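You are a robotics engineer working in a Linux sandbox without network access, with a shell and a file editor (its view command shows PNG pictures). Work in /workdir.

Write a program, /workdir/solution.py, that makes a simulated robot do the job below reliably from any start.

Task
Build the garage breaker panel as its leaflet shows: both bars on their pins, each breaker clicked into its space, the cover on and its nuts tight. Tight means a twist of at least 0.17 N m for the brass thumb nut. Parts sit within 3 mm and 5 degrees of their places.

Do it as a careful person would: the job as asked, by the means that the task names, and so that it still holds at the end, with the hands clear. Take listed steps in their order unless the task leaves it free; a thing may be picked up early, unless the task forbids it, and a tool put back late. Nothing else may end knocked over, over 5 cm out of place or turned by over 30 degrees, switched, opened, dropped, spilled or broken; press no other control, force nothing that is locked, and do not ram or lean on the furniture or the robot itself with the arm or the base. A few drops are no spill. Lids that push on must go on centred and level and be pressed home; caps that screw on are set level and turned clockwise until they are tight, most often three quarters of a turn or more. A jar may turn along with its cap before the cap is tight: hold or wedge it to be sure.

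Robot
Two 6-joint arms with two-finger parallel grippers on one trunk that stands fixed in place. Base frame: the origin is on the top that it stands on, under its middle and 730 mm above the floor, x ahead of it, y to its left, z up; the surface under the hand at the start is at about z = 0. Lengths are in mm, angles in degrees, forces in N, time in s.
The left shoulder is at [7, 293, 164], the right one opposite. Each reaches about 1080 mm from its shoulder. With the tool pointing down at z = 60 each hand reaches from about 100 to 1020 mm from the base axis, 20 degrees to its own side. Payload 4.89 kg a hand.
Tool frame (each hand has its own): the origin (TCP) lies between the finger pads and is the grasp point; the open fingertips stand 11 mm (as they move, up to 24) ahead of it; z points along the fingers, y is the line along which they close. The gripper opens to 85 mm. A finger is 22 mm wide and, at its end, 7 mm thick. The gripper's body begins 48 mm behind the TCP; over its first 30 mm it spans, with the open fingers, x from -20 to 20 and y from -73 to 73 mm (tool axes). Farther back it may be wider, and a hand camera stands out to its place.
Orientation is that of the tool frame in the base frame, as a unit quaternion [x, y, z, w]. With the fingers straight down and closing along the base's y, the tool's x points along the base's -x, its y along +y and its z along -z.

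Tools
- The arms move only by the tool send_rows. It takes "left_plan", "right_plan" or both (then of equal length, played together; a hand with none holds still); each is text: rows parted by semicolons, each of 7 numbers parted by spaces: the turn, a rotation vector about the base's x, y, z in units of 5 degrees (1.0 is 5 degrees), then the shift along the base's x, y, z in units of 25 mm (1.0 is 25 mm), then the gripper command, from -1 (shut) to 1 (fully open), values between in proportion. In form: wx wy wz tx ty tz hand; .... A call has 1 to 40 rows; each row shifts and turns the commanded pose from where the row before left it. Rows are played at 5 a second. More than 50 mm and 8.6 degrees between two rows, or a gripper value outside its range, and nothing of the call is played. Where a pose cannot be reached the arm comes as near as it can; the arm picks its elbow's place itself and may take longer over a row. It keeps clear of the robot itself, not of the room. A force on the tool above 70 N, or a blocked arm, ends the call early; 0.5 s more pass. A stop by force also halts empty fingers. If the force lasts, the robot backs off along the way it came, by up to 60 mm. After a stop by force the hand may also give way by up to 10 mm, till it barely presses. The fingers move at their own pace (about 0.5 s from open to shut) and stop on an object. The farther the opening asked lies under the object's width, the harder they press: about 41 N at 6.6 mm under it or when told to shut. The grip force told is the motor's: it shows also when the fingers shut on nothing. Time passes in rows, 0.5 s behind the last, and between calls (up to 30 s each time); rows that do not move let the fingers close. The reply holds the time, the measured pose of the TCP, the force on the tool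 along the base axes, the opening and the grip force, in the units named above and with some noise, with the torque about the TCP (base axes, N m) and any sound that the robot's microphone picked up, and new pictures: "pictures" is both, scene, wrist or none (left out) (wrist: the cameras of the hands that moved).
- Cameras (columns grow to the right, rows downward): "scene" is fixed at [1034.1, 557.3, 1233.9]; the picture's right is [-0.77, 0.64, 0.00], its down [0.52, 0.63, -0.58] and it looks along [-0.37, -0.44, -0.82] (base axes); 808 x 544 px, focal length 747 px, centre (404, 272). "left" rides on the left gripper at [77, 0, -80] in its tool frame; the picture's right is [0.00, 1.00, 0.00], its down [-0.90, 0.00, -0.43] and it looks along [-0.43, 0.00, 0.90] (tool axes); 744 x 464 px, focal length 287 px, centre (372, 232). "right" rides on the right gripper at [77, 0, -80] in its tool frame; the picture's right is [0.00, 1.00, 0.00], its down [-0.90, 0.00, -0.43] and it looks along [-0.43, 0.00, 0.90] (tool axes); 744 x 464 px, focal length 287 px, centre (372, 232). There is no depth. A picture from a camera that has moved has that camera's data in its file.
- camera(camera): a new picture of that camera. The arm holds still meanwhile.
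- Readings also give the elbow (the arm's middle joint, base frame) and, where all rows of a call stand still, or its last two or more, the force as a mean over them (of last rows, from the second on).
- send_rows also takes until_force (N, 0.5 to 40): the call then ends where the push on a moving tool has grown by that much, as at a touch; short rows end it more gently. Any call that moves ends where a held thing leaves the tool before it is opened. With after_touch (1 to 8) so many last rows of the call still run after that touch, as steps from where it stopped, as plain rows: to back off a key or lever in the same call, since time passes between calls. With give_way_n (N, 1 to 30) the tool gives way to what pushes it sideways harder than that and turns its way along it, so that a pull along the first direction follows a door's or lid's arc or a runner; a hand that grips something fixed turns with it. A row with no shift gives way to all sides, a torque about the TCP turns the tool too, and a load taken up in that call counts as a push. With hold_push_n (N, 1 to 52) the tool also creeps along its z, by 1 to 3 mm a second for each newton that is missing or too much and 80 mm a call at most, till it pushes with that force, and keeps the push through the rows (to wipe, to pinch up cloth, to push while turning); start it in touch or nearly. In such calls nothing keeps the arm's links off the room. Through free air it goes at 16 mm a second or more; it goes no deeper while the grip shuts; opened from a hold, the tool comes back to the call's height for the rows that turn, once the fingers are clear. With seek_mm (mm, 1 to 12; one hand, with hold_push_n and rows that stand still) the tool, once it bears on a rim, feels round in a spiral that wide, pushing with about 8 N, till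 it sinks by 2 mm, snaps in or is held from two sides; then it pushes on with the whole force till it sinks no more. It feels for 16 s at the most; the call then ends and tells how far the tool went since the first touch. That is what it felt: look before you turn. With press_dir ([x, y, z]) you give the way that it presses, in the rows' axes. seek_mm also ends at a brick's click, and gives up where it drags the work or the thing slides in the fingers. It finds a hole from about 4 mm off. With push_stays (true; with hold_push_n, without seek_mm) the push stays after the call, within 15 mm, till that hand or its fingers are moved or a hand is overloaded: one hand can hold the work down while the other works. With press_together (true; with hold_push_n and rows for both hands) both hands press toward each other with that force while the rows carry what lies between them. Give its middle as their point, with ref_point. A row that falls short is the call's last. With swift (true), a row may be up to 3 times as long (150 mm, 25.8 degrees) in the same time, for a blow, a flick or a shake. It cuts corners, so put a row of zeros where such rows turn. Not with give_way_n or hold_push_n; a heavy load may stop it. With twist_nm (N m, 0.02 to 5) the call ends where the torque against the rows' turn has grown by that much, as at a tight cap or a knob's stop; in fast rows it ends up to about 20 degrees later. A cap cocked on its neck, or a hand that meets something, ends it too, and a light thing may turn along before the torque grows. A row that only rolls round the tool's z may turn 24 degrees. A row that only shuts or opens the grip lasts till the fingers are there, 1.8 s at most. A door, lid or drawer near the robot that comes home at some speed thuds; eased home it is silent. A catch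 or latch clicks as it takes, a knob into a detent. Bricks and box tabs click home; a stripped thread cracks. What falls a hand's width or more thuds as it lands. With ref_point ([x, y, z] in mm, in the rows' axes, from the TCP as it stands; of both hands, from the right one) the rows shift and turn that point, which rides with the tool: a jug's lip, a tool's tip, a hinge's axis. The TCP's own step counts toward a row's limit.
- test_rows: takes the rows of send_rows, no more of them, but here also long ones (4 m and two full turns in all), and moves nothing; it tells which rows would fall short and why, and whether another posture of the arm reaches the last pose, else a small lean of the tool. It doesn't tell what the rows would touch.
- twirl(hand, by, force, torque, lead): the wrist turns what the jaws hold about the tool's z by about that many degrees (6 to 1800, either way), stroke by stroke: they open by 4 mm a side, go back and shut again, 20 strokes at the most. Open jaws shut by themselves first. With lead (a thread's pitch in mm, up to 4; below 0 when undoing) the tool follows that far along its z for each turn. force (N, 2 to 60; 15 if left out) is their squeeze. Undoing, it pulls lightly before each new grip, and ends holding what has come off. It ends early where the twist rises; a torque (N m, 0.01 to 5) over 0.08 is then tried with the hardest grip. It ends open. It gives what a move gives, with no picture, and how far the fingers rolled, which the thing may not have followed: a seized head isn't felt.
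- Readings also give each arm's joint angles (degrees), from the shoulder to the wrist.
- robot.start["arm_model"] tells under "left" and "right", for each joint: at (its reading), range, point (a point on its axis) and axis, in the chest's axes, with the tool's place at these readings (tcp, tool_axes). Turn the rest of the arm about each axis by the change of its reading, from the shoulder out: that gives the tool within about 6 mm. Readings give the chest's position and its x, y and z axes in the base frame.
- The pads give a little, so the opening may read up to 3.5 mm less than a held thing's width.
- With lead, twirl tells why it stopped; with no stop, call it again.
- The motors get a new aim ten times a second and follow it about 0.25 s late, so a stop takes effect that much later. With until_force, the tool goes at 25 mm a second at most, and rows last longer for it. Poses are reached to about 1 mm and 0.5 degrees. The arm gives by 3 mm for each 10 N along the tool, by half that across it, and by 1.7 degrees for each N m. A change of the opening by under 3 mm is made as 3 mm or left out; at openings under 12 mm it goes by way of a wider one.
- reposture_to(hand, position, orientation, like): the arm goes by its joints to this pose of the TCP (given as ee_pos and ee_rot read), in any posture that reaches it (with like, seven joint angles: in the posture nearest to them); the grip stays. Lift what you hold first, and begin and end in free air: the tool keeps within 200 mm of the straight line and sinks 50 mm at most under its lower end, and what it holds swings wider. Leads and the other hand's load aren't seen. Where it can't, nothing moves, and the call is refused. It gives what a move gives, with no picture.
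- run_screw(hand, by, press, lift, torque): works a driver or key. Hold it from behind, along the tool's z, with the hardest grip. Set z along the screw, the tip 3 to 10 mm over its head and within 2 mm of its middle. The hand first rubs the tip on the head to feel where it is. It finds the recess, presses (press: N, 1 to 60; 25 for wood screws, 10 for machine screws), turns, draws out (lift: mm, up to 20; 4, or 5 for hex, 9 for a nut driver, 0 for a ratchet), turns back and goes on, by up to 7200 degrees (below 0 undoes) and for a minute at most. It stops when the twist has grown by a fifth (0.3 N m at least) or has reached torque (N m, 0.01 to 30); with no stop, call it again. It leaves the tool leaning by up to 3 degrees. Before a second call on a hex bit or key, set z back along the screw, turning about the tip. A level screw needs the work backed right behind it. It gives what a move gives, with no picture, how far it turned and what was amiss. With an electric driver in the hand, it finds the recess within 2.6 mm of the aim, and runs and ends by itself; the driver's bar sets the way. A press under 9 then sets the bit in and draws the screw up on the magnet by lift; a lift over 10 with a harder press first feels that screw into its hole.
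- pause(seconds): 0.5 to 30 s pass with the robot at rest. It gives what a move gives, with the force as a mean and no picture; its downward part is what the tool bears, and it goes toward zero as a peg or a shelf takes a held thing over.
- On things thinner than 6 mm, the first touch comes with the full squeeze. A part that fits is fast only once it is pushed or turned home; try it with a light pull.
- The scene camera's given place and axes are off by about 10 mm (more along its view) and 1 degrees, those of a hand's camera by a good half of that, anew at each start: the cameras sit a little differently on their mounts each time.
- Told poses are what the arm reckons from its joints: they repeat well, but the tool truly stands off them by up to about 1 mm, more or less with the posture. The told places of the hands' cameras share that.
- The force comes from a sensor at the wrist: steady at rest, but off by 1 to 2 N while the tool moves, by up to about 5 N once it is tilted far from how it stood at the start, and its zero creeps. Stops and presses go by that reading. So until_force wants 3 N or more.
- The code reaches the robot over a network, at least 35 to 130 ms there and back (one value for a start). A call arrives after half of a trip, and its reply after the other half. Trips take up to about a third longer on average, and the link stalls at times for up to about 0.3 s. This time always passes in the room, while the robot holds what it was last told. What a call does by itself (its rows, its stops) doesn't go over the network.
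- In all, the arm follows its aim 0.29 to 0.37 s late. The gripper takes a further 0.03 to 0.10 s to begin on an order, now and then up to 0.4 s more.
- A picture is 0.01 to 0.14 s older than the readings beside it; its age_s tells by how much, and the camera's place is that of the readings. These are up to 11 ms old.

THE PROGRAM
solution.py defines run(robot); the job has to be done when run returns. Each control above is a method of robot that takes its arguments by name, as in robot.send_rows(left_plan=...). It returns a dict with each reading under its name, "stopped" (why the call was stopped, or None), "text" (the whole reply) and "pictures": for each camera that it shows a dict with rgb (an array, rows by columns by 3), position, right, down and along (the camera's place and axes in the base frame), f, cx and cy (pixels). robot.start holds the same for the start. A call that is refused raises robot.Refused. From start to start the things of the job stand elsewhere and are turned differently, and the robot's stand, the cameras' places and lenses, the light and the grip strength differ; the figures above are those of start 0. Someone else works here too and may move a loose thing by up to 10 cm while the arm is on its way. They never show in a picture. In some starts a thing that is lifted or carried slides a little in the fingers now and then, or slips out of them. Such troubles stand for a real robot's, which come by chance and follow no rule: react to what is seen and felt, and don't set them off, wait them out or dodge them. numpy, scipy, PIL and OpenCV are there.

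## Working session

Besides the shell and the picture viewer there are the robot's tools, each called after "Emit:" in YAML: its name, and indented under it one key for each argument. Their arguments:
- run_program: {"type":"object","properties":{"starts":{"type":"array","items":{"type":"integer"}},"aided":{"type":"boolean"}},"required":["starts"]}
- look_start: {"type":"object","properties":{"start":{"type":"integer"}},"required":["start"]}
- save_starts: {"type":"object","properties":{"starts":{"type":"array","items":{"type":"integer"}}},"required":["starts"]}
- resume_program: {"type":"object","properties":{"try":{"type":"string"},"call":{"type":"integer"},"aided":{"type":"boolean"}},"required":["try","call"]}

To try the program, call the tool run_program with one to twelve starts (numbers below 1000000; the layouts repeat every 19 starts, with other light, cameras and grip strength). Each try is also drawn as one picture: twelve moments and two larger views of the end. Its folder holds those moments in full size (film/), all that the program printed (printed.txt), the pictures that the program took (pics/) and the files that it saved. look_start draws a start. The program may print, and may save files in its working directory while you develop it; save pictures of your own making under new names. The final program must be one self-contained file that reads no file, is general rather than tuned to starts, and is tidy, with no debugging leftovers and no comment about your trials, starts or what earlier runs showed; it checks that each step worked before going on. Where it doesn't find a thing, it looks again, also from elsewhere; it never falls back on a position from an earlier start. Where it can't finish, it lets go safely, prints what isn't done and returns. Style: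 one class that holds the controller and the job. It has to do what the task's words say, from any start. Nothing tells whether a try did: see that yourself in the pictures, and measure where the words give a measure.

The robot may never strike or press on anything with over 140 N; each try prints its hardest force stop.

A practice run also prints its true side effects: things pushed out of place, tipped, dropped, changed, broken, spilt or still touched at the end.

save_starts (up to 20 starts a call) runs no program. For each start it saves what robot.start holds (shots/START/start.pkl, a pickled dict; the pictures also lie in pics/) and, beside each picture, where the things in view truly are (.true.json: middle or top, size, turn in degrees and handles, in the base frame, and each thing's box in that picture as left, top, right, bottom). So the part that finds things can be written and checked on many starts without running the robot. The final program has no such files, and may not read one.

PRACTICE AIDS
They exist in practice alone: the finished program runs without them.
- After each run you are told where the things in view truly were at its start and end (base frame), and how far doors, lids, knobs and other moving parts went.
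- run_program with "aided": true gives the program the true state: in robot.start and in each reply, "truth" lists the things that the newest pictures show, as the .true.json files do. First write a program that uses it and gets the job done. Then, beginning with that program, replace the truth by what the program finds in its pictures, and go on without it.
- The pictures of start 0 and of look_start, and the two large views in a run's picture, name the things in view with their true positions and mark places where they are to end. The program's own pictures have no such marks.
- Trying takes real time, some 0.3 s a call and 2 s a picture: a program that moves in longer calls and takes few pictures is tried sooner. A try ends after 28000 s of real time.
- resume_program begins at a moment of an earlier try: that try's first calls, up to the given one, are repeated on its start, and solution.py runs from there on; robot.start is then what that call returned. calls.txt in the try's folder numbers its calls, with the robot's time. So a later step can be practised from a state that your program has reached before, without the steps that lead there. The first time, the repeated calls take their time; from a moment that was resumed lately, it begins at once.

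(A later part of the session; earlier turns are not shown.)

```bash
cd /workdir; cat src/0*.py src/10_geom.py src/20_view.py
```

```text
"""Builds the garage breaker panel of the leaflet: bars, breakers, cover, thumb nuts."""
import functools
import itertools
from types import SimpleNamespace

import cv2
import numpy as np
from scipy import ndimage
from scipy.optimize import least_squares
from scipy.spatial.transform import Rotation

HANDS = ("left", "right")
OTHER = {"left": "right", "right": "left"}
X, Y, Z = np.eye(3)
BOARD = 12.0


# ---------------------------------------------------------------- poses and boxes
# A pose is a 4 x 4 matrix in mm. A box is a row: centre (3), half sizes (3), axes (9).

def pose(position=(0, 0, 0), rotation=np.eye(3)):
    result = np.eye(4)
    result[:3, :3], result[:3, 3] = rotation, position
    return result


def shift(x=0.0, y=0.0, z=0.0):
    return pose((x, y, z))


def turn(axis, degrees):
    return pose(rotation=Rotation.from_rotvec(np.multiply(axis, degrees), degrees=True).as_matrix())


def unit(vectors):
    return vectors / np.maximum(np.linalg.norm(vectors, axis=-1, keepdims=True), 1e-9)


def frame(position, z, y):
    """The pose with this z axis whose y axis lies nearest to y."""
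    z = unit(np.asarray(z, float))
    x = unit(np.cross(y, z))
    return pose(position, np.column_stack([x, np.cross(z, x), z]))


def inverse(p):
    return pose(-p[:3, :3].T @ p[:3, 3], p[:3, :3].T)


def moved(p, points):
    return np.asarray(points, float) @ p[:3, :3].T + p[:3, 3]


def turned_about(p, point, axis, degrees):
    return pose(point) @ turn(axis, degrees) @ pose(-np.asarray(point)) @ p


def difference(a, b):
    """Shift (mm) and rotation vector (degrees) that lead from pose a to pose b."""
    return b[:3, 3] - a[:3, 3], Rotation.from_matrix(b[:3, :3] @ a[:3, :3].T).as_rotvec(degrees=True)


def distance(a, b):
    return tuple(float(np.linalg.norm(part)) for part in difference(a, b))


def line(a, b, step=48.0, angle=8.3):
    """Poses along the straight way from a to b, without a."""
    way, rotation = difference(a, b)
    count = int(max(1, np.ceil(np.linalg.norm(way) / step), np.ceil(np.linalg.norm(rotation) / angle)))
    return [pose(a[:3, 3] + way * k / count, turn(rotation, k / count)[:3, :3] @ a[:3, :3])
            for k in range(1, count + 1)]


def box(x0, x1, y0, y1, z0, z1):
    low, high = np.array([x0, y0, z0], float), np.array([x1, y1, z1], float)
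    return np.r_[(low + high) / 2, abs(high - low) / 2, np.eye(3).ravel()]


def beam(a, b, radius, side):
    """The box round a link from a to b."""
    axes = frame(a, b - a, side)[:3, :3]
    return np.r_[(a + b) / 2, radius, radius, np.linalg.norm(b - a) / 2, axes.ravel()]


def placed(p, boxes):
    axes = p[:3, :3] @ boxes[:, 6:].reshape(-1, 3, 3)
    return np.c_[moved(p, boxes[:, :3]), boxes[:, 3:6], axes.reshape(-1, 9)]


def gap(first, second, limit=60.0):
    """The least gap between two sets of boxes by separating axes; below 0 where they overlap."""
    if not len(first) or not len(second):
        return limit
    offset = first[:, None, :3] - second[None, :, :3]
    local = np.einsum("ijk,jkl->ijl", offset, second[:, 6:].reshape(-1, 3, 3))
    rough = (abs(local) - second[:, 3:6]).max(2) - np.linalg.norm(first[:, 3:6], axis=1)[:, None]
    i, j = np.nonzero(rough < limit)
    if not len(i):
        return limit
    a, b = (s[:, 6:].reshape(-1, 3, 3).transpose(0, 2, 1) for s in (first[i], second[j]))
    axes = np.concatenate([a, b, unit(np.cross(a[:, :, None], b[:, None]).reshape(-1, 9, 3) + 1e-7)], 1)
    apart = abs(axes @ offset[i, j][..., None])
    apart -= abs(axes @ a.transpose(0, 2, 1)) @ first[i, 3:6, None]
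    apart -= abs(axes @ b.transpose(0, 2, 1)) @ second[j, 3:6, None]
    return min(limit, float(apart.max(1).min()))


def inside(points, boxes, margin=0.0):
    """Which of the points lie in one of the boxes."""
    result = np.zeros(points.shape[:-1], bool)
    for b in boxes:
        result |= (abs((points - b[:3]) @ b[6:].reshape(3, 3)) < b[3:6] + margin).all(-1)
    return result


def hidden(eye, points, boxes, slack=0.6):
    """Which of the points have one of the boxes between them and the eye."""
    if not len(boxes) or not len(points):
        return np.zeros(len(points), bool)
    axes = boxes[:, 6:].reshape(-1, 3, 3)
    origin = np.einsum("bk,bkl->bl", eye - boxes[:, :3], axes)[:, None]
    rays = points - eye
    step = 1 / (rays @ axes + 1e-9)
    middle, half = -origin * step, abs((boxes[:, None, 3:6] - 0.05) * step)
    enter, leave = (middle - half).max(2), (middle + half).min(2)
    return ((enter < leave) & (leave > 0) & (enter < 1 - slack / np.linalg.norm(rays, axis=1))).any(0)


# ---------------------------------------------------------------- the robot's shape

DOWN = turn(Y, 180)
CAMERA_MOUNT = frame((77, 0, -80), (-0.4297, 0, 0.903), (-0.903, 0, -0.4297))
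UPPER_ARM, FOREARM, WRIST_SIDE, WRIST_LINK, WRIST_TO_TCP = 425.0, 392.0, 134.0, 100.0, 242.0
JOINT_LOW = np.array([-165, -90, 12, -60, 22, -171.0])
JOINT_HIGH = np.array([165, 105, 158, 265, 158, 171.0])
OPEN = 85.0


def fingertip(width):
    """How far the fingertips stand ahead of the TCP at this opening."""
    return np.sqrt(57.1 ** 2 - (width / 2 - 4.9) ** 2) - 32.8


def gripper_boxes(width):
    """Pads, their brackets, knuckles, links, body and camera in the tool frame."""
    tip, half = fingertip(width), width / 2
    boxes = []
    for wide, inner, outer, back, front in ((11, 0, 7, 37.5, 0), (7.5, 7, 13, 45, 4), (14, 0, 32, 60, 39)):
        boxes += [box(-wide, wide, s * (half + inner), s * (half + outer), tip - back, tip - front)
                  for s in (-1, 1)]
    reach = max(half + 32, 62)
    camera = placed(CAMERA_MOUNT, box(-24, 24, -24, 24, -28, 1)[None])[0]
    return np.array(boxes + [box(-20, 20, -reach, reach, -100, -45), box(-38, 38, -38, 38, -150, -78),
                             box(30, 75, -12, 12, -135, -100), camera])


def arm_forward(base, side, joints):
    """The tool's pose and the boxes of the arm's links; side is 1 for the right arm, else -1."""
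    pan, lift, elbow, pitch, swing, roll = np.radians(joints)
    out = np.array([np.cos(pan), side * np.sin(pan), 0])
    across = np.cross(Z, out)
    inward = side * across

    def along(angle):
        return np.sin(angle) * out + np.cos(angle) * Z

    middle = base + UPPER_ARM * along(lift)
    end = middle + FOREARM * along(lift + elbow)
    link = along(lift + elbow - pitch + np.pi / 2)
    first = end + WRIST_SIDE * inward
    wrist = first + WRIST_LINK * link
    z = np.sin(swing) * np.cross(across, link) + np.cos(swing) * inward
    x = -np.cos(roll) * link - side * np.sin(roll) * np.cross(z, link)
    tool = pose(wrist + WRIST_TO_TCP * z, np.column_stack([x, np.cross(z, x), z]))
    links = [beam(base + 138 * inward, middle + 138 * inward, 42, across),
             beam(middle - 55 * inward, middle + 205 * inward, 60, Z),
             beam(middle, end, 45, across), beam(end - 55 * inward, first, 44, link),
             beam(first - 58 * link, wrist, 44, across), beam(wrist - 58 * z, wrist + 100 * z, 44, link)]
    return tool, np.array(links)


def arm_inverse(base, side, tool):
    """The joint angles for a tool pose with the elbow up, or None where it is out of reach."""
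    z = tool[:3, 2]
    wrist = tool[:3, 3] - WRIST_TO_TCP * z - base
    radius = np.hypot(wrist[0], wrist[1])
    if radius < WRIST_SIDE + 25:
        return None
    heading = np.arctan2(wrist[1], wrist[0]) - side * np.arcsin(WRIST_SIDE / radius)
    out = np.array([np.cos(heading), np.sin(heading), 0])
    across = np.cross(Z, out)
    link = unit(np.cross(z, across))
    ahead, up = (wrist - WRIST_LINK * link) @ out, (wrist - WRIST_LINK * link) @ Z
    cosine = (ahead ** 2 + up ** 2 - UPPER_ARM ** 2 - FOREARM ** 2) / (2 * UPPER_ARM * FOREARM)
    if abs(cosine) > 1:
        return None
    elbow = np.arccos(cosine)
    lift = np.arctan2(ahead, up) - np.arctan2(FOREARM * np.sin(elbow), UPPER_ARM + FOREARM * cosine)
    pitch = lift + elbow + np.arctan2(link @ Z, link @ out)
    swing = np.arccos(np.clip(side * z @ across, -1, 1))
    roll = np.arctan2(-side * np.cross(z, link) @ tool[:3, 0], -link @ tool[:3, 0])
    joints = np.degrees([side * heading, lift, elbow, pitch, swing, roll])
    return joints if (joints > JOINT_LOW).all() and (joints < JOINT_HIGH).all() else None



# ---------------------------------------------------------------- pictures

CORNERS = np.array(list(itertools.product((-1, 1), repeat=3)))


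def corners(boxes):
    axes = boxes[:, 6:].reshape(-1, 3, 3)
    return boxes[:, None, :3] + (CORNERS * boxes[:, None, 3:6]) @ axes.transpose(0, 2, 1)


def take_view(picture, hand, robot_boxes, mount=np.eye(4)):
    """A hand camera's picture with its told pose and the robot's parts that may block it."""
    axes = Rotation.from_matrix(np.array([picture[k] for k in ("right", "down", "along")]).T).as_matrix()
    view = SimpleNamespace(hand=hand, rgb=np.array(picture["rgb"], np.uint8), f=picture["f"],
                           centre=np.array([picture["cx"], picture["cy"]]) - 0.5,
                           told=pose(picture["position"], axes))
    view.smooth = cv2.GaussianBlur(view.rgb.astype(np.float32), (0, 0), 0.6)
    view.robot = robot_boxes[(moved(inverse(view.told), corners(robot_boxes))[..., 2] > 25).all(1)]
    mount_view(view, mount)
    return view


def mount_view(view, mount):
    """Corrects the camera's pose, masks the robot, and takes the wood's tone as the colour standard."""
    view.camera, view.maps = view.told @ mount, {}
    view.free = np.ones(view.rgb.shape[:2], np.uint8)
    for outline in project(view, corners(view.robot)):
        cv2.fillConvexPoly(view.free, cv2.convexHull(outline.astype(np.int32)), 0)
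    every = tones(view.smooth[::4, ::4][view.free[::4, ::4] > 0])
    every = every[every[:, 2] > 3.9]
    view.wood = np.array([0.24, -0.38, 4.8])
    for reach in (0.3, 0.2, 0.12, 0.1):
        near = np.linalg.norm(every[:, :2] - view.wood[:2], axis=1) < reach
        if near.sum() > 200:
            view.wood = np.median(every[near], axis=0)


def project(view, points):
    local = (points - view.camera[:3, 3]) @ view.camera[:3, :3]
    return local[..., :2] * view.f / np.maximum(local[..., 2:], 1.0) + view.centre


def camera_rays(view, pixels):
    return unit(np.c_[(pixels - view.centre) / view.f, np.ones(len(pixels))])


def within(view, pixels, border=3):
    return ((pixels > border) & (pixels < np.array(view.free.shape[::-1]) - 1 - border)).all(-1)


def sample(image, pixels):
    """The image at a table of pixels, interpolated."""
    return cv2.remap(image, pixels.astype(np.float32), None, cv2.INTER_LINEAR)


def tones(rgb):
    """Red and blue against green, and the brightness, as logarithms."""
    r, g, b = np.moveaxis(np.log(rgb + 6), -1, 0)
    return np.stack([r - g, b - g, g], -1)


# Each hue is a stretch in the plane of the first two tones, reckoned from the wood's.
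HUES = {"wood": (-0.02, 0.04, 0.08, -0.12), "grey": (-0.22, 0.36, -0.14, 0.22),
        "brass": (0.03, -0.36, 0.2, -0.85), "yellow": (-0.15, -0.5, 0.0, -1.4),
        "copper": (0.3, -0.18, 0.85, -0.65), "red": (0.65, 0.2, 1.1, 0.05),
        "green": (-0.6, -0.08, -1.0, -0.22), "blue": (-0.5, 0.65, -0.95, 0.85)}


def hue_tables():
    grid = np.moveaxis(np.mgrid[-100:100, -100:100] / 50, 0, -1)
    weights = {}
    for name, ends in HUES.items():
        start, way = np.array(ends[:2]), np.subtract(ends[2:], ends[:2])
        nearest = start + np.clip((grid - start) @ way / (way @ way), 0, 1)[..., None] * way
        weights[name] = np.exp(-np.linalg.norm(grid - nearest, axis=-1) / 0.04)
    tables = {name: weight / sum(weights.values()) for name, weight in weights.items()}
    tables.update(dark=tables["grey"], white=tables["grey"], silver=tables["grey"], thing=1 - tables["wood"],
                  brass=tables["brass"] + 0.7 * tables["yellow"], yellow=tables["yellow"] + 0.7 * tables["brass"],
                  any=np.ones(grid.shape[:2]))
    return {name: table.astype(np.float32) for name, table in tables.items()}


HUE_TABLES = hue_tables()
BRIGHTNESS = {"dark": (-9, -0.45), "white": (-0.3, 9), "silver": (-0.65, 9)}


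def likeness(view, rgb, paint):
    """How well colours seen in a view suit a paint, from 0 to 1."""
    tone = tones(rgb) - view.wood
    cell = np.clip(tone[..., :2] * 50 + 100.5, 0, 199).astype(int)
    result = HUE_TABLES[paint][cell[..., 0], cell[..., 1]]
    if paint == "dark":
        result = np.maximum(result, np.clip((-1.1 - tone[..., 2]) * 3, 0, 1) * (tone[..., 0] < 0.3))
    if paint in BRIGHTNESS:
        low, high = BRIGHTNESS[paint]
        result = result * np.clip(0.5 + np.minimum(tone[..., 2] - low, high - tone[..., 2]) * 3, 0, 1)
    return result


def small_move(values):
    return pose(values[:3], Rotation.from_rotvec(values[3:], degrees=True).as_matrix())


def calibrate(views):
    """How each camera sits on its mount: the rays to like features have to meet, most on the bench."""
    sift = cv2.SIFT_create(1200, contrastThreshold=0.012, enable_precise_upscale=True)
    found = [sift.detectAndCompute(cv2.cvtColor(v.rgb, cv2.COLOR_RGB2GRAY), v.free) for v in views]
    rays = [camera_rays(v, cv2.KeyPoint_convert(keys)) for v, (keys, _) in zip(views, found)]
    pairs = []
    for i, j in itertools.combinations(range(len(views)), 2):
        if np.linalg.norm(views[i].told[:3, 3] - views[j].told[:3, 3]) > 60:
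            matches = cv2.BFMatcher().knnMatch(found[i][1], found[j][1], k=2)
            pairs += [(i, j, *rays[i][a.queryIdx], *rays[j][a.trainIdx])
                      for a, b in matches if a.distance < 0.7 * b.distance]
    pairs = np.array(pairs)

    def meeting(values):
        mounts = dict(zip(HANDS, map(small_move, values.reshape(2, 6))))
        cameras = np.array([v.told @ mounts[v.hand] for v in views])
        first, second = cameras[pairs[:, 0].astype(int)], cameras[pairs[:, 1].astype(int)]
        a = np.einsum("nij,nj->ni", first[:, :3, :3], pairs[:, 2:5])
        b = np.einsum("nij,nj->ni", second[:, :3, :3], pairs[:, 5:8])
        between, normal = second[:, :3, 3] - first[:, :3, 3], np.cross(a, b)
        sine = np.linalg.norm(normal, axis=1) + 1e-6
        depth = (np.cross(between, b) * normal).sum(1) / sine ** 2
        return (between * normal).sum(1) / sine, first[:, 2, 3] + depth * a[:, 2], sine

    def errors(values, levels):
        miss, height, sine = meeting(values)
        off = np.where(height < BOARD / 2, height, height - BOARD) * sine
        return np.r_[miss, off * levels, values * np.tile([0.15, 0.15, 0.15, 1.2, 1.2, 1.2], 2)]

    values = np.zeros(12)
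    miss, height, _ = meeting(values)
    pairs = pairs[(abs(miss) < 25) & (height > -40) & (height < 120)]
    for scale, levels in ((4, 0), (1.5, 0), (0.7, 0), (1, 0.5), (0.6, 0.7)):
        values = least_squares(errors, values, args=(levels,), loss="cauchy", f_scale=scale, max_nfev=15).x
    return dict(zip(HANDS, map(small_move, values.reshape(2, 6))))cat: 'src/0*.py': No such file or directory
```

```bash
cd /workdir; cat src/30_models.py src/40_fit.py
```

```text
# ---------------------------------------------------------------- the parts' shapes
# An edge sample is a row: point, direction, the two faces' normals, the way out of the part.

PITCH, SEAT, BAR_SEAT, RIM, NUT_SEAT, STUD_TOP = 19.6, 10.0, 30.0, 53.0, 54.3, 70.0
PINS = [(x, y) for y in (60, -60) for x in (-45, 45)]
STUDS = [(x, y) for y in (68, -68) for x in (-133, 133)]


def rectangle(x0, x1, y0, y1):
    return np.array([(x0, y0), (x1, y0), (x1, y1), (x0, y1)], float)


def circle(radius, x=0, y=0, count=20):
    angles = np.arange(count) * 2 * np.pi / count
    return np.c_[np.cos(angles), np.sin(angles)] * radius * (1 + 3.3 / count ** 2) + (x, y)


def edge_samples(a, b, first, second, out, step):
    count = max(1, round(np.linalg.norm(b - a) / step))
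    return [np.r_[a + (b - a) * (k + 0.5) / count, unit(b - a), first, second, out] for k in range(count)]


def prism(outline, low, high, step=4.0):
    rows = []
    normals = unit(np.cross(np.c_[np.roll(outline, -1, 0) - outline, 0 * outline[:, 0]], Z))
    for k, (a, b) in enumerate(zip(outline, np.roll(outline, -1, 0))):
        side, before = normals[k], normals[k - 1]
        rows += edge_samples(np.r_[a, low], np.r_[a, high], side, before, side + before, step)
        for z, face in ((low, -Z), (high, Z)):
            rows += edge_samples(np.r_[a, z], np.r_[b, z], side, face, side + face, step)
    return rows


def mark(outline, z, face=Z, hole=False, step=4.0):
    """The border of a patch or a hole in a level face."""
    rows = []
    for a, b in zip(outline, np.roll(outline, -1, 0)):
        out = np.cross(np.r_[b - a, 0], Z) * (-1 if hole else 1)
        rows += edge_samples(np.r_[a, z], np.r_[b, z], face, -face, out, step)
    return rows


def block(*limits, step=4.0):
    return prism(rectangle(*limits[:4]), *limits[4:], step)


def lattice(*limits, counts):
    axes = [np.linspace(low, high, n) for low, high, n in zip(limits[::2], limits[1::2], counts)]
    return np.stack(np.meshgrid(*axes), -1).reshape(-1, 3)


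def faces(limits, step):
    """Points on a block's faces, each with its normal."""
    rows, spans = [], np.reshape(limits, (3, 2)).astype(float)
    for axis, end in itertools.product(range(3), range(2)):
        within_face = spans + (2.5, -2.5)
        within_face[axis] = spans[axis, end]
        points = lattice(*within_face.ravel(), counts=1 + np.ceil(np.diff(within_face)[:, 0] / step).astype(int))
        rows += [np.r_[point, np.eye(3)[axis] * (2 * end - 1)] for point in points]
    return np.array(rows)


def shape(boxes, edges, skin=(), creases=False):
    """A part's model: solid boxes, edge samples by the paint inside them, surface points by their paint."""
    boxes = np.array([box(*b) if len(b) == 6 else b for b in boxes])
    return SimpleNamespace(boxes=boxes, creases=creases, edges=np.concatenate([rows for _, rows in edges]),
                           paints=np.concatenate([[paint] * len(rows) for paint, rows in edges]),
                           skin={paint: rows[~inside(rows[:, :3] + 0.5 * rows[:, 3:], boxes)] for paint, rows in skin})


def joined(pieces):
    """One model of several, each with its pose."""
    edges = []
    for model, place in pieces:
        rows = model.edges.reshape(-1, 5, 3) @ place[:3, :3].T
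        rows[:, 0] += place[:3, 3]
        edges.append(rows.reshape(-1, 15))
    return SimpleNamespace(boxes=np.concatenate([placed(place, model.boxes) for model, place in pieces]),
                           edges=np.concatenate(edges), paints=np.concatenate([model.paints for model, _ in pieces]),
                           creases=False, skin={})


def breaker_shape(colour, poles):
    half = (poles * PITCH - 0.6) / 2
    body, cap = (-half, half, -37, 37, 0, 42), (0.5 - half, half - 0.5, -22, 22, 42, 58)
    toggle = (4.7 - half, half - 4.7, -15, -7.5, 58, 66)
    cap_top = mark(rectangle(*toggle[:4]), 58, hole=True)
    return shape([body, cap, toggle], [("dark", block(*body) + block(*toggle, step=2.5)),
                                       (colour, block(*cap, step=3) + cap_top)],
                 [("dark", faces(body, 12)), (colour, faces(cap, 7))])


def bar_shape(metal):
    body = (-60, 60, -6, 6, 0, 12)
    holes = sum((mark(circle(3.2, x, count=8), z, face, hole=True)
                 for x in (-45, 45) for z, face in ((12, Z), (0, -Z))), [])
    screws = sum((mark(circle(2.8, x, count=8), 13) for x in range(-30, 31, 10)), [])
    top = [row for row in block(*body, step=3) if row[2] == 12]
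    rest = [row for row in block(*body, step=3) if row[2] < 12]
    return shape([body], [(metal, top + holes), ("any", rest + screws)], [(metal, faces(body, 7))], creases=True)


def nut_shape():
    solids = [placed(turn(Z, angle), box(-11.2, 11.2, -4.6, 4.6, 4, 14)[None])[0] for angle in range(0, 180, 45)]
    edges = prism(circle(12.5), 4, 14, 3) + prism(circle(6, count=14), 0, 4, 2)
    edges += mark(circle(3.1, count=10), 14, hole=True) + mark(circle(3.1, count=10), 0, -Z, hole=True)
    skin = [(x * r, y * r, z, *normal) for x, y in circle(1, count=10)
            for r, z, normal in ((8, 14, Z), (9, 4, -Z), (12, 9, (x, y, 0)))]
    return shape(solids + [(-5, 5, -5, 5, 0, 4)], [("brass", edges)], [("brass", np.array(skin))], creases=True)


def cover_shape():
    tabs = [(-30, 30, y - 2, y + 2, 1.3, 20) for y in (-45, 45)]
    plate = [(-150, 150, 23, 85, 0, 1.3), (-150, 150, -85, -23, 0, 1.3),
             (-150, -118, -23, 23, 0, 1.3), (118, 150, -23, 23, 0, 1.3)]
    edges = block(-150, 150, -85, 85, 0, 1.3, step=8) + mark(rectangle(-118, 118, -23, 23), 1.3, hole=True, step=8)
    edges += sum((mark(circle(4, x, y, 10), 1.3, hole=True) for x, y in STUDS), [])
    return shape(plate + tabs, [("silver", edges), ("any", block(*tabs[0]) + block(*tabs[1]))],
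                 [("silver", np.concatenate([faces(strip, 25) for strip in plate[:2]]))])


def panel_shape():
    walls = [(-150, 150, 83, 85, 0, 51.5), (-150, 150, -85, -83, 0, 51.5),
             (-150, -148, -85, 85, 0, 51.5), (148, 150, -85, 85, 0, 51.5), (-150, 150, -85, 85, 0, 2)]
    pan = [(-120.6, 120.6, -43, 43, 2, 9), (-120.6, 120.6, 38.5, 43, 9, 18), (-120.6, 120.6, -43, -38.5, 9, 18)]
    posts = [(x - r, x + r, y - r, y + r, low, high)
             for x, y in STUDS for r, low, high in ((6, 2, RIM), (2.7, RIM, STUD_TOP))]
    pins = [(x - r, x + r, y - r, y + r, low, high)
            for x, y in PINS for r, low, high in ((4.5, 2, BAR_SEAT), (2.5, BAR_SEAT, 42))]
    stabs = [(x - 0.8, x + 0.8, 12, 28, 9, 21) for x in (np.arange(12) - 5.5) * PITCH]
    dark = [row for row in block(-120.6, 120.6, -43, 43, 2, 18, step=7) if abs(row[1]) > 38.5]
    dark += [row for row in block(-120.6, 120.6, -38, 38, 2, 9) if abs(row[4]) > 0.5 and row[2] > 5]
    dark += sum((prism(circle(5.5, x, y, 12), 2, BAR_SEAT, 6) for x, y in PINS), [])
    return shape(walls + pan + posts + pins + stabs,
                 [("grey", block(-150, 150, -85, 85, 0, 51.5, step=6)), ("dark", dark),
                  ("copper", mark(rectangle(-117.6, 117.6, 12, 28), 9.5, step=6))])


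def stud_shape():
    length = STUD_TOP - NUT_SEAT
    return shape([(-2, 2, -2, 2, 0, length)], [("any", prism(circle(3, count=16), 0, length, 1))])


def leaflet_shape():
    """The sheet leans back over its prop; its printed face looks along -y."""
    sheet = shape([(-212, 212, 0, 300, -4, 0)], [("white", mark(rectangle(-212, 212, 0, 300), 0, step=12))])
    return joined([(sheet, shift(z=4) @ turn(X, 60))])


def board_shape():
    slab = (-419, 419, -169, 169, 0, BOARD)
    return shape([slab], [("wood", block(*slab, step=12))], creases=True)


POLES = {"white": 2, "green": 2, "blue": 1, "red": 1, "yellow": 1}
BARS = {"silver": 60, "copper": -60}
SHAPES = {**{colour: breaker_shape(colour, poles) for colour, poles in POLES.items()},
          **{metal: bar_shape(metal) for metal in BARS}, "nut": nut_shape(), "cover": cover_shape(),
          "panel": panel_shape(), "stud": stud_shape(), "leaflet": leaflet_shape(), "board": board_shape()}


# ---------------------------------------------------------------- fitting shapes to pictures

NO_BOXES = np.zeros((0, 15))


def visible_edges(model, place, view, others):
    """The numbers of the edge samples that a view shows, and which of them are creases."""
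    eye = moved(inverse(place), view.camera[:3, 3])
    sight = unit(eye - model.edges[:, :3])
    first, second = (sight * model.edges[:, 6:9]).sum(1), (sight * model.edges[:, 9:12]).sum(1)
    crease = (first > 0.05) & (second > 0.05)
    sharp = (model.edges[:, 6:9] * model.edges[:, 9:12]).sum(1) < 0.5
    points = moved(place, model.edges[:, :3])
    shown = np.nonzero(((first * second < 0) | (crease & sharp & model.creases))
                       & within(view, project(view, points)))[0]
    blockers = np.concatenate([placed(place, model.boxes), view.robot, others])
    shown = shown[~hidden(view.camera[:3, 3], points[shown], blockers)]
    return shown, crease[shown]


def match_edges(model, place, view, shown, crease, reach):
    """For each sample: how far the picture's edge lies off, how sure that is, and the slope by the pose."""
    rows = model.edges[shown]
    points = moved(place, rows[:, :3])
    pixels = project(view, points)
    along = unit(project(view, points + 0.1 * rows[:, 3:6] @ place[:3, :3].T) - pixels)
    normal = along[:, ::-1] * (1, -1)
    out = project(view, points + 0.1 * rows[:, 12:15] @ place[:3, :3].T) - pixels
    normal *= np.where((normal * out).sum(1) < 0, -1, 1)[:, None]
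    steps = np.arange(-reach - 2, reach + 3)
    spots = pixels[:, None] + steps[:, None] * normal[:, None]
    colours = sum(sample(view.smooth, spots + k * along[:, None]) for k in (-1, 0, 1)) / 3
    inside = np.zeros(colours.shape[:2])
    for paint in set(model.paints[shown]):
        chosen = model.paints[shown] == paint
        inside[chosen] = likeness(view, colours[chosen], paint)
    slope = np.linalg.norm(colours[:, 2:] - colours[:, :-2], axis=2)
    before, middle, after = slope[:, :-2], slope[:, 1:-1], slope[:, 2:]
    contrast = middle / (np.linalg.norm(colours[:, 2:-2], axis=2) + 40)
    plain = (crease | np.isin(model.paints[shown], ("any", "wood")))[:, None]
    score = contrast ** 2 / (contrast ** 2 + 0.1 ** 2) * (middle >= before) * (middle > after)
    score *= (0.1 + 0.9 * np.maximum(inside[:, :-4], inside[:, 1:-3])) * np.where(plain, 0.8, 1 - 0.6 * inside[:, 4:])
    best = (score * np.exp(-(steps[2:-2] / reach) ** 2)).argmax(1)
    before, middle, after, score = (a[np.arange(len(best)), best] for a in (before, middle, after, score))
    offset = best - reach + np.clip(0.5 * (after - before) / np.maximum(2 * middle - before - after, 1e-3), -1, 1)
    depth = (points - view.camera[:3, 3]) @ view.camera[:3, 2]
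    pull = np.c_[normal * view.f, -(normal * (pixels - view.centre)).sum(1)] @ view.camera[:3, :3].T / depth[:, None]
    return offset, score, np.c_[pull, np.radians(np.cross(points - place[:3, 3], pull))]


def fit(model, place, views, others=NO_BOXES, reaches=(8, 6, 4, 3, 2, 2), sigma=(20,) * 6, axes=np.eye(3)):
    """Draws a model onto the pictures' edges. Gives its pose and the share of edges that are borne out.

    sigma tells how freely the pose may change: mm along and degrees about the given axes.
    """
    spread = np.kron(np.eye(2), axes) / sigma
    start, stiffness, quality = place, spread @ spread.T, 0.0
    for number, reach in enumerate(reaches):
        if number % 2 == 0:
            sights = [(view, *visible_edges(model, place, view, others)) for view in views]
        matches = [match_edges(model, place, *sight, reach) for sight in sights if len(sight[1])]
        if sum(len(m[0]) for m in matches) < 25:
            return place, 0.0
        offset, score, slopes = map(np.concatenate, zip(*matches))
        gone, step = np.r_[difference(start, place)], np.zeros(6)
        for _ in range(4):
            weight = score / (1 + ((offset - slopes @ step) / (0.3 * reach)) ** 2)
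            step = np.linalg.solve(slopes.T @ (slopes * weight[:, None]) + stiffness,
                                   slopes.T @ (weight * offset) - stiffness @ gone)
        place = pose(place[:3, 3] + step[:3], small_move(step)[:3, :3] @ place[:3, :3])
        quality = float(np.mean(score * np.exp(-((offset - slopes @ step) / 1.2) ** 2)))
    return place, quality
```

```bash
cd /workdir; cat src/45_find.py src/50_grasps.py
```

```text
# ---------------------------------------------------------------- finding things

BENCH_LOW, BENCH_HIGH = np.array([40.0, -620.0]), np.array([1000.0, 620.0])
WIDE = (14, 12, 8, 5, 3, 2)
LEVEL = (30, 30, 0.1, 0.02, 0.02, 5)


def paint_picture(view, paint):
    if paint not in view.maps:
        view.maps[paint] = likeness(view, view.smooth, paint).astype(np.float32)
    return view.maps[paint]


def paint_share(views, points, *paints):
    """For each paint, the share of the views in which it shows at these points."""
    flat = points.reshape(-1, 3).astype(np.float32)
    total, count = np.zeros((len(paints), len(flat)), np.float32), np.zeros(len(flat), np.float32)
    for view in views:
        pixels = project(view, flat)
        seen = np.nonzero(within(view, pixels, 0))[0]
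        column, row = np.round(pixels[seen]).astype(int).T
        free = view.free[row, column] > 0
        seen, column, row = seen[free], column[free], row[free]
        count[seen] += 1
        for k, paint in enumerate(paints):
            total[k, seen] += paint_picture(view, paint)[row, column]
    return (total / np.maximum(count + 0.3, min(2, len(views)))).reshape(len(paints), *points.shape[:-1])


def bench_grid(cell, heights):
    axes = [np.arange(low, high, cell) for low, high in zip(BENCH_LOW, BENCH_HIGH)] + [heights]
    return np.stack(np.meshgrid(*axes, indexing="ij"), -1)


def best_spots(share, cell, pattern, count, step=3):
    """Level poses at which a pattern of rectangles (length, width, offset, weight) suits a map best."""
    size, found = int(np.hypot(*share.shape)), []
    for yaw in range(0, 360 if any(p[2] for p in pattern) else 180, step):
        rotation = turn(Z, yaw)[:2, :2]
        to_grid = np.c_[rotation, np.array(share.shape) / 2 - rotation @ (size / 2, size / 2)]
        turned = cv2.warpAffine(share.T, to_grid, (size, size), flags=cv2.INTER_LINEAR | cv2.WARP_INVERSE_MAP)
        score = sum(weight * np.roll(cv2.blur(turned, (int(length / cell) | 1, int(width / cell) | 1)),
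                                     -round(offset / cell), 0) for length, width, offset, weight in pattern)
        for _ in range(count):
            _, value, _, spot = cv2.minMaxLoc(score)
            found.append((value, BENCH_LOW + cell * (to_grid @ (*spot, 1)), yaw))
            cv2.circle(score, spot, round(pattern[0][0] / 3 / cell), -9, -1)
    spots = []
    for _, middle, yaw in sorted(found, key=lambda f: -f[0]):
        if len(spots) < count and all(np.linalg.norm(middle - s[:2, 3]) > pattern[0][0] / 3 for s in spots):
            spots.append(shift(*middle) @ turn(Z, yaw))
    return spots


def paint_map(views, paint, height, cell):
    return paint_share(views, bench_grid(cell, [height])[:, :, 0], paint)[0]


def grain_match(views, height, cell):
    """How well the views agree on the wood's grain if it lies at this height."""
    grid = bench_grid(cell, [height])[:, :, 0]
    total, power, count = np.zeros((3, *grid.shape[:2]), np.float32)
    for view in views:
        pixels = project(view, grid)
        level = tones(sample(view.smooth, pixels))[..., 2]
        wood = within(view, pixels) & (sample(paint_picture(view, "wood") * view.free, pixels) > 0.5)
        seen = cv2.erode(wood.astype(np.uint8), np.ones((5, 5)))
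        grain = np.clip(level - cv2.GaussianBlur(level, (0, 0), 1.5), -0.04, 0.04) * seen
        total, power, count = total + grain, power + grain ** 2, count + seen
    return cv2.blur(total ** 2 - power, (7, 7)) / (cv2.blur(power * (count - 1), (7, 7)) + 1e-4)


def best(fits):
    return max(fits, key=lambda f: f[1], default=(np.eye(4), 0.0))


def best_fit(model, guesses, views, others=NO_BOXES, **options):
    return best(fit(model, guess, views, others, **options) for guess in guesses)


def find_board(views):
    raised = grain_match(views, BOARD, 2.0) - grain_match(views, 0, 2.0)
    spots = best_spots(np.clip(raised, -0.3, 0.3), 2.0, [(840, 340, 0, 1)], 1, 2)
    return best_fit(SHAPES["board"], spots, views, reaches=WIDE, sigma=LEVEL)


def find_leaflet(views, board):
    pattern = [(424, 40, 20, 1.6), (540, 40, 20, -0.9), (424, 30, -15, -1), (424, 100, 70, 0.5)]
    beside = abs(moved(inverse(board), bench_grid(5.0, [0])[:, :, 0])[..., :2]) > (480, 160)
    spots = best_spots(paint_map(views, "white", 4, 5.0) * (beside[..., 1] & ~beside[..., 0]), 5.0, pattern, 2)
    guesses = [spot @ shift(x) for spot in spots for x in (-50, -25, 0, 25, 50)]
    return best_fit(SHAPES["leaflet"], guesses, views, reaches=WIDE, sigma=LEVEL)


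def find_panel(model, views):
    spots = best_spots(paint_map(views, "thing", 45, 4.0), 4.0, [(300, 170, 0, 1.6), (350, 220, 0, -1.3)], 4)
    guesses = [shift(z=BOARD) @ spot @ turn(Z, yaw) for spot in spots for yaw in (0, 180)]
    return best_fit(model, guesses, views, reaches=WIDE, sigma=LEVEL)


def peaks(volume, grid, size, least, count):
    """The places of the highest local maxima of a volume."""
    volume = ndimage.gaussian_filter(volume, 0.8)
    top = (volume == ndimage.maximum_filter(volume, size)) & (volume > least)
    return grid[top][np.argsort(-volume[top])][:count]


LYING = [turn(Y, 90 + pitch) @ turn(Z, roll) for pitch, roll in ((0, 0), (-15, 0), (15, 0), (0, -12), (0, 12))]
YAWS = np.array([turn(Z, yaw) for yaw in range(0, 360, 10)])


def lowest(kind, place):
    return corners(solid(kind, place))[..., 2].min()


def breaker_guesses(colour, seed, views):
    """Poses of a lying, upright or upended breaker with its cap near the seed whose top suits the pictures."""
    volumes = paint_share(views, seed + np.moveaxis(np.mgrid[-90:91:3, -90:91:3, -90:91:3], 0, -1), colour, "dark")
    offsets = lattice(-12, 12, -12, 12, 0, 0, counts=(7, 7, 1))

    def mean(volume, points):
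        cells = ((points @ YAWS[:, :3, :3].transpose(0, 2, 1))[:, None] + offsets[:, None]) / 3 + 30.5
        return volume[tuple(np.moveaxis(np.clip(cells, 0, 60).astype(int), -1, 0))].mean(-1)

    guesses = []
    for rests, count in ((LYING, 4), ([np.eye(4)], 1), ([turn(X, 90)], 1)):
        ranked = []
        for rest in (r @ shift(z=-50) for r in rests):
            for rise in {0.0} | {level - seed[2] - lowest(colour, rest) for level in (0, BOARD)}:
                if abs(rise) > 25:
                    continue
                place, score = shift(z=rise) @ rest, 0
                for volume, paint, weight in zip(volumes, (colour, "dark"), (0.8, 0.4)):
                    skin = SHAPES[colour].skin[paint]
                    top = moved(place, skin[skin[:, 3:] @ place[2, :3] > 0.7, :3])
                    low, high = top.min(0) - 7, top.max(0) + 7
                    rim = lattice(low[0], high[0], low[1], high[1], *[top[:, 2].mean()] * 2, counts=(5, 5, 1))
                    rim = rim[((rim <= low) | (rim >= high))[:, :2].any(1)]
                    score = score + mean(volume, top) - weight * mean(volume, rim)
                ranked += [(row.max(), pose(seed + offsets[row.argmax()]) @ yaw @ place) for row, yaw in zip(score, YAWS)]
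        chosen = []
        for _, guess in sorted(ranked, key=lambda r: -r[0]):
            if len(chosen) < count and all(guess[:3, 2] @ g[:3, 2] < 0.95 or abs(guess[:3, 1] @ g[:3, 1]) < 0.95
                                           for g in chosen):
                chosen.append(guess)
        guesses += chosen
    return guesses


def colour_match(kind, place, views, others):
    """The share of a part's visible surface that has the colour it should. A bar's sides mirror the bench."""
    blockers, shares = np.concatenate([solid(kind, place), others]), []
    for paint, skin in SHAPES[kind].skin.items():
        points, normals, values = moved(place, skin[:, :3]), skin[:, 3:] @ place[:3, :3].T, [0.0] * 4
        for view in views:
            eye = view.camera[:3, 3]
            facing = ((unit(eye - points) * normals).sum(1) > 0.3) & ((normals[:, 2] > 0.6) | (kind not in BARS))
            shown = points[facing & within(view, project(view, points))]
            shown = shown[~hidden(eye, shown, np.concatenate([blockers, view.robot]), 1.5)]
            if len(shown):
                values += list(likeness(view, sample(view.smooth, project(view, shown)[None])[0], paint))
        shares.append(np.mean(values))
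    return min(shares, default=1.0)


def right_way_round(colour, place, views, others, lead=0.0):
    """Of the two poses that a breaker's outline allows, the one whose toggle suits the pictures."""
    toggle = SHAPES[colour].boxes[2]
    points = toggle[:3] + lattice(-0.5, 0.5, -0.5, 0.5, -0.2, 0.7, counts=(3, 3, 3)) * toggle[3:6]
    both = [place, place @ turn(Z, 180)]
    blockers = np.concatenate([placed(place, SHAPES[colour].boxes[:2]), others])
    for view in views:
        spots = np.array([moved(option, points) for option in both])
        pixels = project(view, spots)
        unseen = hidden(view.camera[:3, 3], spots.reshape(-1, 3), np.concatenate([blockers, view.robot]))
        seen = (within(view, pixels) & ~unseen.reshape(2, -1)).all(0)
        dark = likeness(view, sample(view.smooth, pixels), "dark")
        lead += (dark[0] - dark[1]) @ seen / len(points)
    return both[int(lead < 0)]


def showing(views, point):
    return [view for view in views if within(view, project(view, point), 0)]


def solid(kind, place):
    return placed(place, SHAPES[kind].boxes)


def rated(kind, place, views, others, **options):
    """Fits a part; its rating is the share of its edges and colours that the pictures bear out."""
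    place, quality = fit(SHAPES[kind], place, views, others, **options)
    return place, quality * colour_match(kind, place, views, others)


def resting(kind, place, views, others, **options):
    """Fits a part that has to rest on the others, not float over them or stick in them."""
    place, rating = rated(kind, place, views, others, **options)
    apart = gap(solid(kind, place), others)
    amiss = max(0, -apart - 2, apart - (2 if kind == "nut" else 15))
    return place, rating / (1 + (amiss / 1.5) ** 2)


def breaker_at(colour, seed, views, others):
    place = best(resting(colour, guess, views, others, reaches=(6, 5, 4, 3))
                 for guess in breaker_guesses(colour, seed, views))[0]
    return resting(colour, right_way_round(colour, place, views, others), views, others, reaches=(4, 3, 2, 2))


NUT_TURNS = [np.eye(4), turn(X, 180)] + [turn(Z, yaw) @ turn(X, tilt) for tilt in (35, 90) for yaw in range(0, 360, 45)]


def nut_at(seed, views, others):
    guesses = [pose(seed) @ rest @ shift(z=-9) for rest in NUT_TURNS]
    return best(resting("nut", guess, views, others, reaches=(5, 4, 3, 2, 2)) for guess in guesses)


def bar_at(metal, spot, views, others):
    return best(resting(metal, spot @ turn(X, roll) @ shift(z=-6), views, others) for roll in (0, 90, 180, 270))


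def find_parts(kind, count, views, others, region):
    """Likely poses and ratings, best first, for count parts of a kind at points for which region holds."""
    fits = []
    if kind == "cover":
        pattern = [(300, 170, 0, 2.2), (340, 210, 0, -1.6), (236, 46, 0, -0.5)]
        fits = [resting(kind, shift(z=height) @ spot, views, others, reaches=WIDE + (2, 2)) for height in (8, 25, 66, 85)
                for spot in best_spots(paint_map(views, "silver", height, 4.0), 4.0, pattern, 3)]
    elif kind in BARS:
        for height in (11, 30, 54):
            grid = bench_grid(3.0, [height])[:, :, 0]
            share = paint_share(views, grid, kind)[0] * region(grid)
            spots = [shift(z=height - 5) @ s for s in best_spots(share, 3.0, [(120, 12, 0, 1), (140, 36, 0, -1)], 3)]
            fits += [bar_at(kind, spot, showing(views, spot[:3, 3]), others) for spot in spots]
    else:
        grid = bench_grid(4.0, np.arange(6, 110, 5.0))
        wanted = region(grid)
        share, dark = np.zeros((2, *wanted.shape), np.float32)
        share[wanted], dark[wanted] = paint_share(views, grid[wanted], "brass" if kind == "nut" else kind, "dark")
        if kind != "nut":
            share *= ndimage.maximum_filter(ndimage.uniform_filter(dark, 3), 11)
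        fits = [nut_at(seed, showing(views, seed), others) if kind == "nut"
                else breaker_at(kind, seed, showing(views, seed), others)
                for seed in peaks(share, grid, (7, 7, 9), 0.25, 2 * count + 3)]
    found = []
    for place, rating in sorted(fits, key=lambda f: -f[1]):
        if all(gap(solid(kind, place), solid(kind, p)) > -5 for p, _ in found):
            found.append((place, rating))
    return found


# ---------------------------------------------------------------- the leaflet, and ways to hold the parts

ROW = ("white", "blue", "red", "blue", "yellow", "green", "red", "blue", "red", "blue")


def leaflet_steps():
    """Each part with its pose in the panel, in the leaflet's order. The panel's label faces -y."""
    steps, slot = [(metal, shift(0, y, BAR_SEAT)) for metal, y in BARS.items()], 0
    for colour in ROW:
        steps.append((colour, shift((slot + POLES[colour] / 2 - 6) * PITCH, 0, SEAT)))
        slot += POLES[colour]
    return steps + [("cover", shift(z=RIM))] + [("nut", shift(x, y, NUT_SEAT)) for x, y in STUDS]


STEPS = leaflet_steps()
STEEPEST = 65


def like_turns(kind):
    """The turns about its upright axis that leave a part the same."""
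    return [turn(Z, yaw) for yaw in range(0, 360, 360 if kind in POLES else 15 if kind == "nut" else 180)]


def misfit(kind, place, seat):
    """How far a part is from a seat, in mm and degrees."""
    if kind == "nut":
        return distance(place, seat)[0], np.degrees(np.arccos(min(1, place[:3, 2] @ seat[:3, 2])))
    return min((distance(place, seat @ like) for like in like_turns(kind)), key=lambda d: d[1])


def grasp_of(tool, width, cost=0.0):
    """A grasp: the tool's pose in the part's frame, the part's width, and the opening to come with."""
    return SimpleNamespace(tool=tool, width=width, cost=cost, opening=min(OPEN, width + (14 if width < 5 else 11)))


@functools.cache
def final_grasps(kind):
    """The grasps from above with which a part can be set into the panel."""
    if kind in POLES:
        tips, width = [((2.5 if POLES[kind] == 1 else 0, 0, 42.6), 0)], 44
    elif kind in BARS:
        tips, width = [((0, 0, 2.5), 0), ((0, 0, 5), 1)], 12
    elif kind == "cover":
        tips, width = [((0, 45, 3), 0)], 4
    else:
        tips, width = [((x, 0, z), (z - 4) / 3 + abs(x) / 2) for z in (4, 6.5, 8.5) for x in (0, -2.5, 2.5)], 24.5
    return [grasp_of(like @ pose(tip) @ DOWN @ turn(Z, flip) @ shift(z=-fingertip(width)), width, cost)
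            for tip, cost in tips for like in like_turns(kind) for flip in (0, 180)[:1 if kind == "nut" else 2]]


def handles(kind):
    """Pairs of faces to grip: a frame between them with y across, their half sizes along x and z, the width."""
    if kind in POLES:
        half = SHAPES[kind].boxes[0, 3]
        return [(shift(z=21), (half, 21), 74), (shift(z=50), (half - 0.5, 8), 44),
                (shift(z=21) @ turn(Z, 90), (37, 21), 2 * half), (shift(0, 8, 29) @ turn(X, 90), (half, 14), 58)]
    if kind in BARS:
        return [(shift(z=6), (55, 6), 12), (shift(z=6.5) @ turn(X, 90), (55, 6), 13)]
    if kind == "nut":
        return [(shift(z=9), (1.5, 5), 24.5)]
    return [(shift(0, 45, 10.6), (30, 9.4), 4)]


@functools.cache
def all_grasps(kind):
    """Grasps from every side whose pads cover enough of a handle and whose hand is clear of the part."""
    grasps, boxes = [], SHAPES[kind].boxes
    middle = np.average(boxes[:, :3], axis=0, weights=boxes[:, 3:6].prod(1))
    for (centre, (half_x, half_z), width), angle in itertools.product(handles(kind), range(0, 360, 15)):
        way, hand = turn(Y, angle), gripper_boxes(width + 1.5)
        face = lattice(-half_x, half_x, 0, 0, -half_z, half_z, counts=(23, 1, 13))
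        local, pad = face @ way[:3, :3], min(22, 2 * max(half_x, half_z)) * min(22, 2 * min(half_x, half_z))
        wide, deep = abs(local[:, 0]).max(), abs(local[:, 2]).max()
        for side in [s for s in (0, -3, 3, -8, 8, -20, 20, -45, 45) if abs(s) < max(wide, 4)]:
            for depth in np.arange(deep - 2.5, -deep, -max(2, deep / 5)):
                touched = (abs(local[:, 0] - side) < 11) & (local[:, 2] < depth) & (local[:, 2] > depth - 37)
                covered = min(1.0, touched.mean() * 4 * half_x * half_z / pad)
                if covered < 0.4:
                    continue
                lever = np.linalg.norm(moved(centre, face[touched].mean(0)) - middle)
                cost = 3 * (1 - covered) + lever / 15 + 0.6 * (angle % 90 > 0) + abs(side) / 30
                for flip in (0, 180):
                    tool = centre @ way @ shift(side, 0, depth - fingertip(width)) @ turn(Z, flip)
                    if gap(placed(tool, hand), boxes, 2) > 0.5:
                        grasps.append(grasp_of(tool, width, cost))
    likes = like_turns(kind)[:12]
    return [grasp_of(like @ g.tool, g.width, g.cost) for g in grasps for like in likes]


@functools.cache
def sweep(width, opening, back):
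    """The room that a gripper takes as it comes in along its z from so far back, and shuts."""
    stages = [placed(shift(z=-z), gripper_boxes(opening)) for z in np.arange(0, back + 1, 25)]
    return np.concatenate([gripper_boxes(width + 1)[:6], *stages])


def can_pass(grasp, final):
    """Whether one hand can take a part by the final grasp while the other holds it."""
    if grasp.tool[:3, 2] @ final.tool[:3, 2] > 0.3:
        return False
    return gap(*(placed(g.tool, sweep(g.width, g.opening, 50)) for g in (grasp, final)), 5) > 3


def rests(kind):
    """The ways in which a part can be stood on a level top, upright first."""
    turns = [np.eye(4)]
    if kind in POLES:
        turns += [turn(Y, 90), turn(Y, -90)]
    elif kind != "cover":
        turns += [turn(X, 90) @ like for like in like_turns(kind)] + [turn(X, 180)]
    middle = SHAPES[kind].boxes[0, :3]
    return [shift(z=-lowest(kind, t @ pose(-middle))) @ t @ pose(-middle) for t in turns]


def quarter_turns(place):
    """By how many quarter turns a part is off upright; one that merely leans counts a half."""
    lean = np.degrees(np.arccos(np.clip(place[2, 2], -1, 1)))
    return 0.5 if 12 < lean < 45 else round(lean / 90)


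@functools.cache
def passing_grasps(kind):
    """The grasps from which the other hand can take a breaker over."""
    return [g for g in all_grasps(kind) if kind in POLES and any(can_pass(g, final) for final in final_grasps(kind))]


def can_stand(grasp, rest):
    """Whether a part held so can be stood on a level top in this way."""
    upward = (rest @ grasp.tool)[2]
    if upward[2] > -np.cos(np.radians(STEEPEST)) or abs(upward[1]) > 0.3:
        return False
    return (corners(sweep(grasp.width, grasp.opening, 0)) @ upward[:3]).min() + upward[3] > 2


def settled(kind, place, ground):
    """A fitted pose, made level if it nearly is, and set on the ground if it nearly touches it."""
    axis = place[:3, abs(place[2, :3]).argmax()]
    error = np.degrees(np.cross(axis * np.sign(axis[2]), Z))
    if np.linalg.norm(error) < (8 if kind == "nut" else 2.5):
        place = turned_about(place, moved(place, SHAPES[kind].boxes[0, :3]), error, 1)
    apart = gap(solid(kind, place), ground)
    return shift(z=-apart) @ place if abs(apart) < 2.5 else place
```

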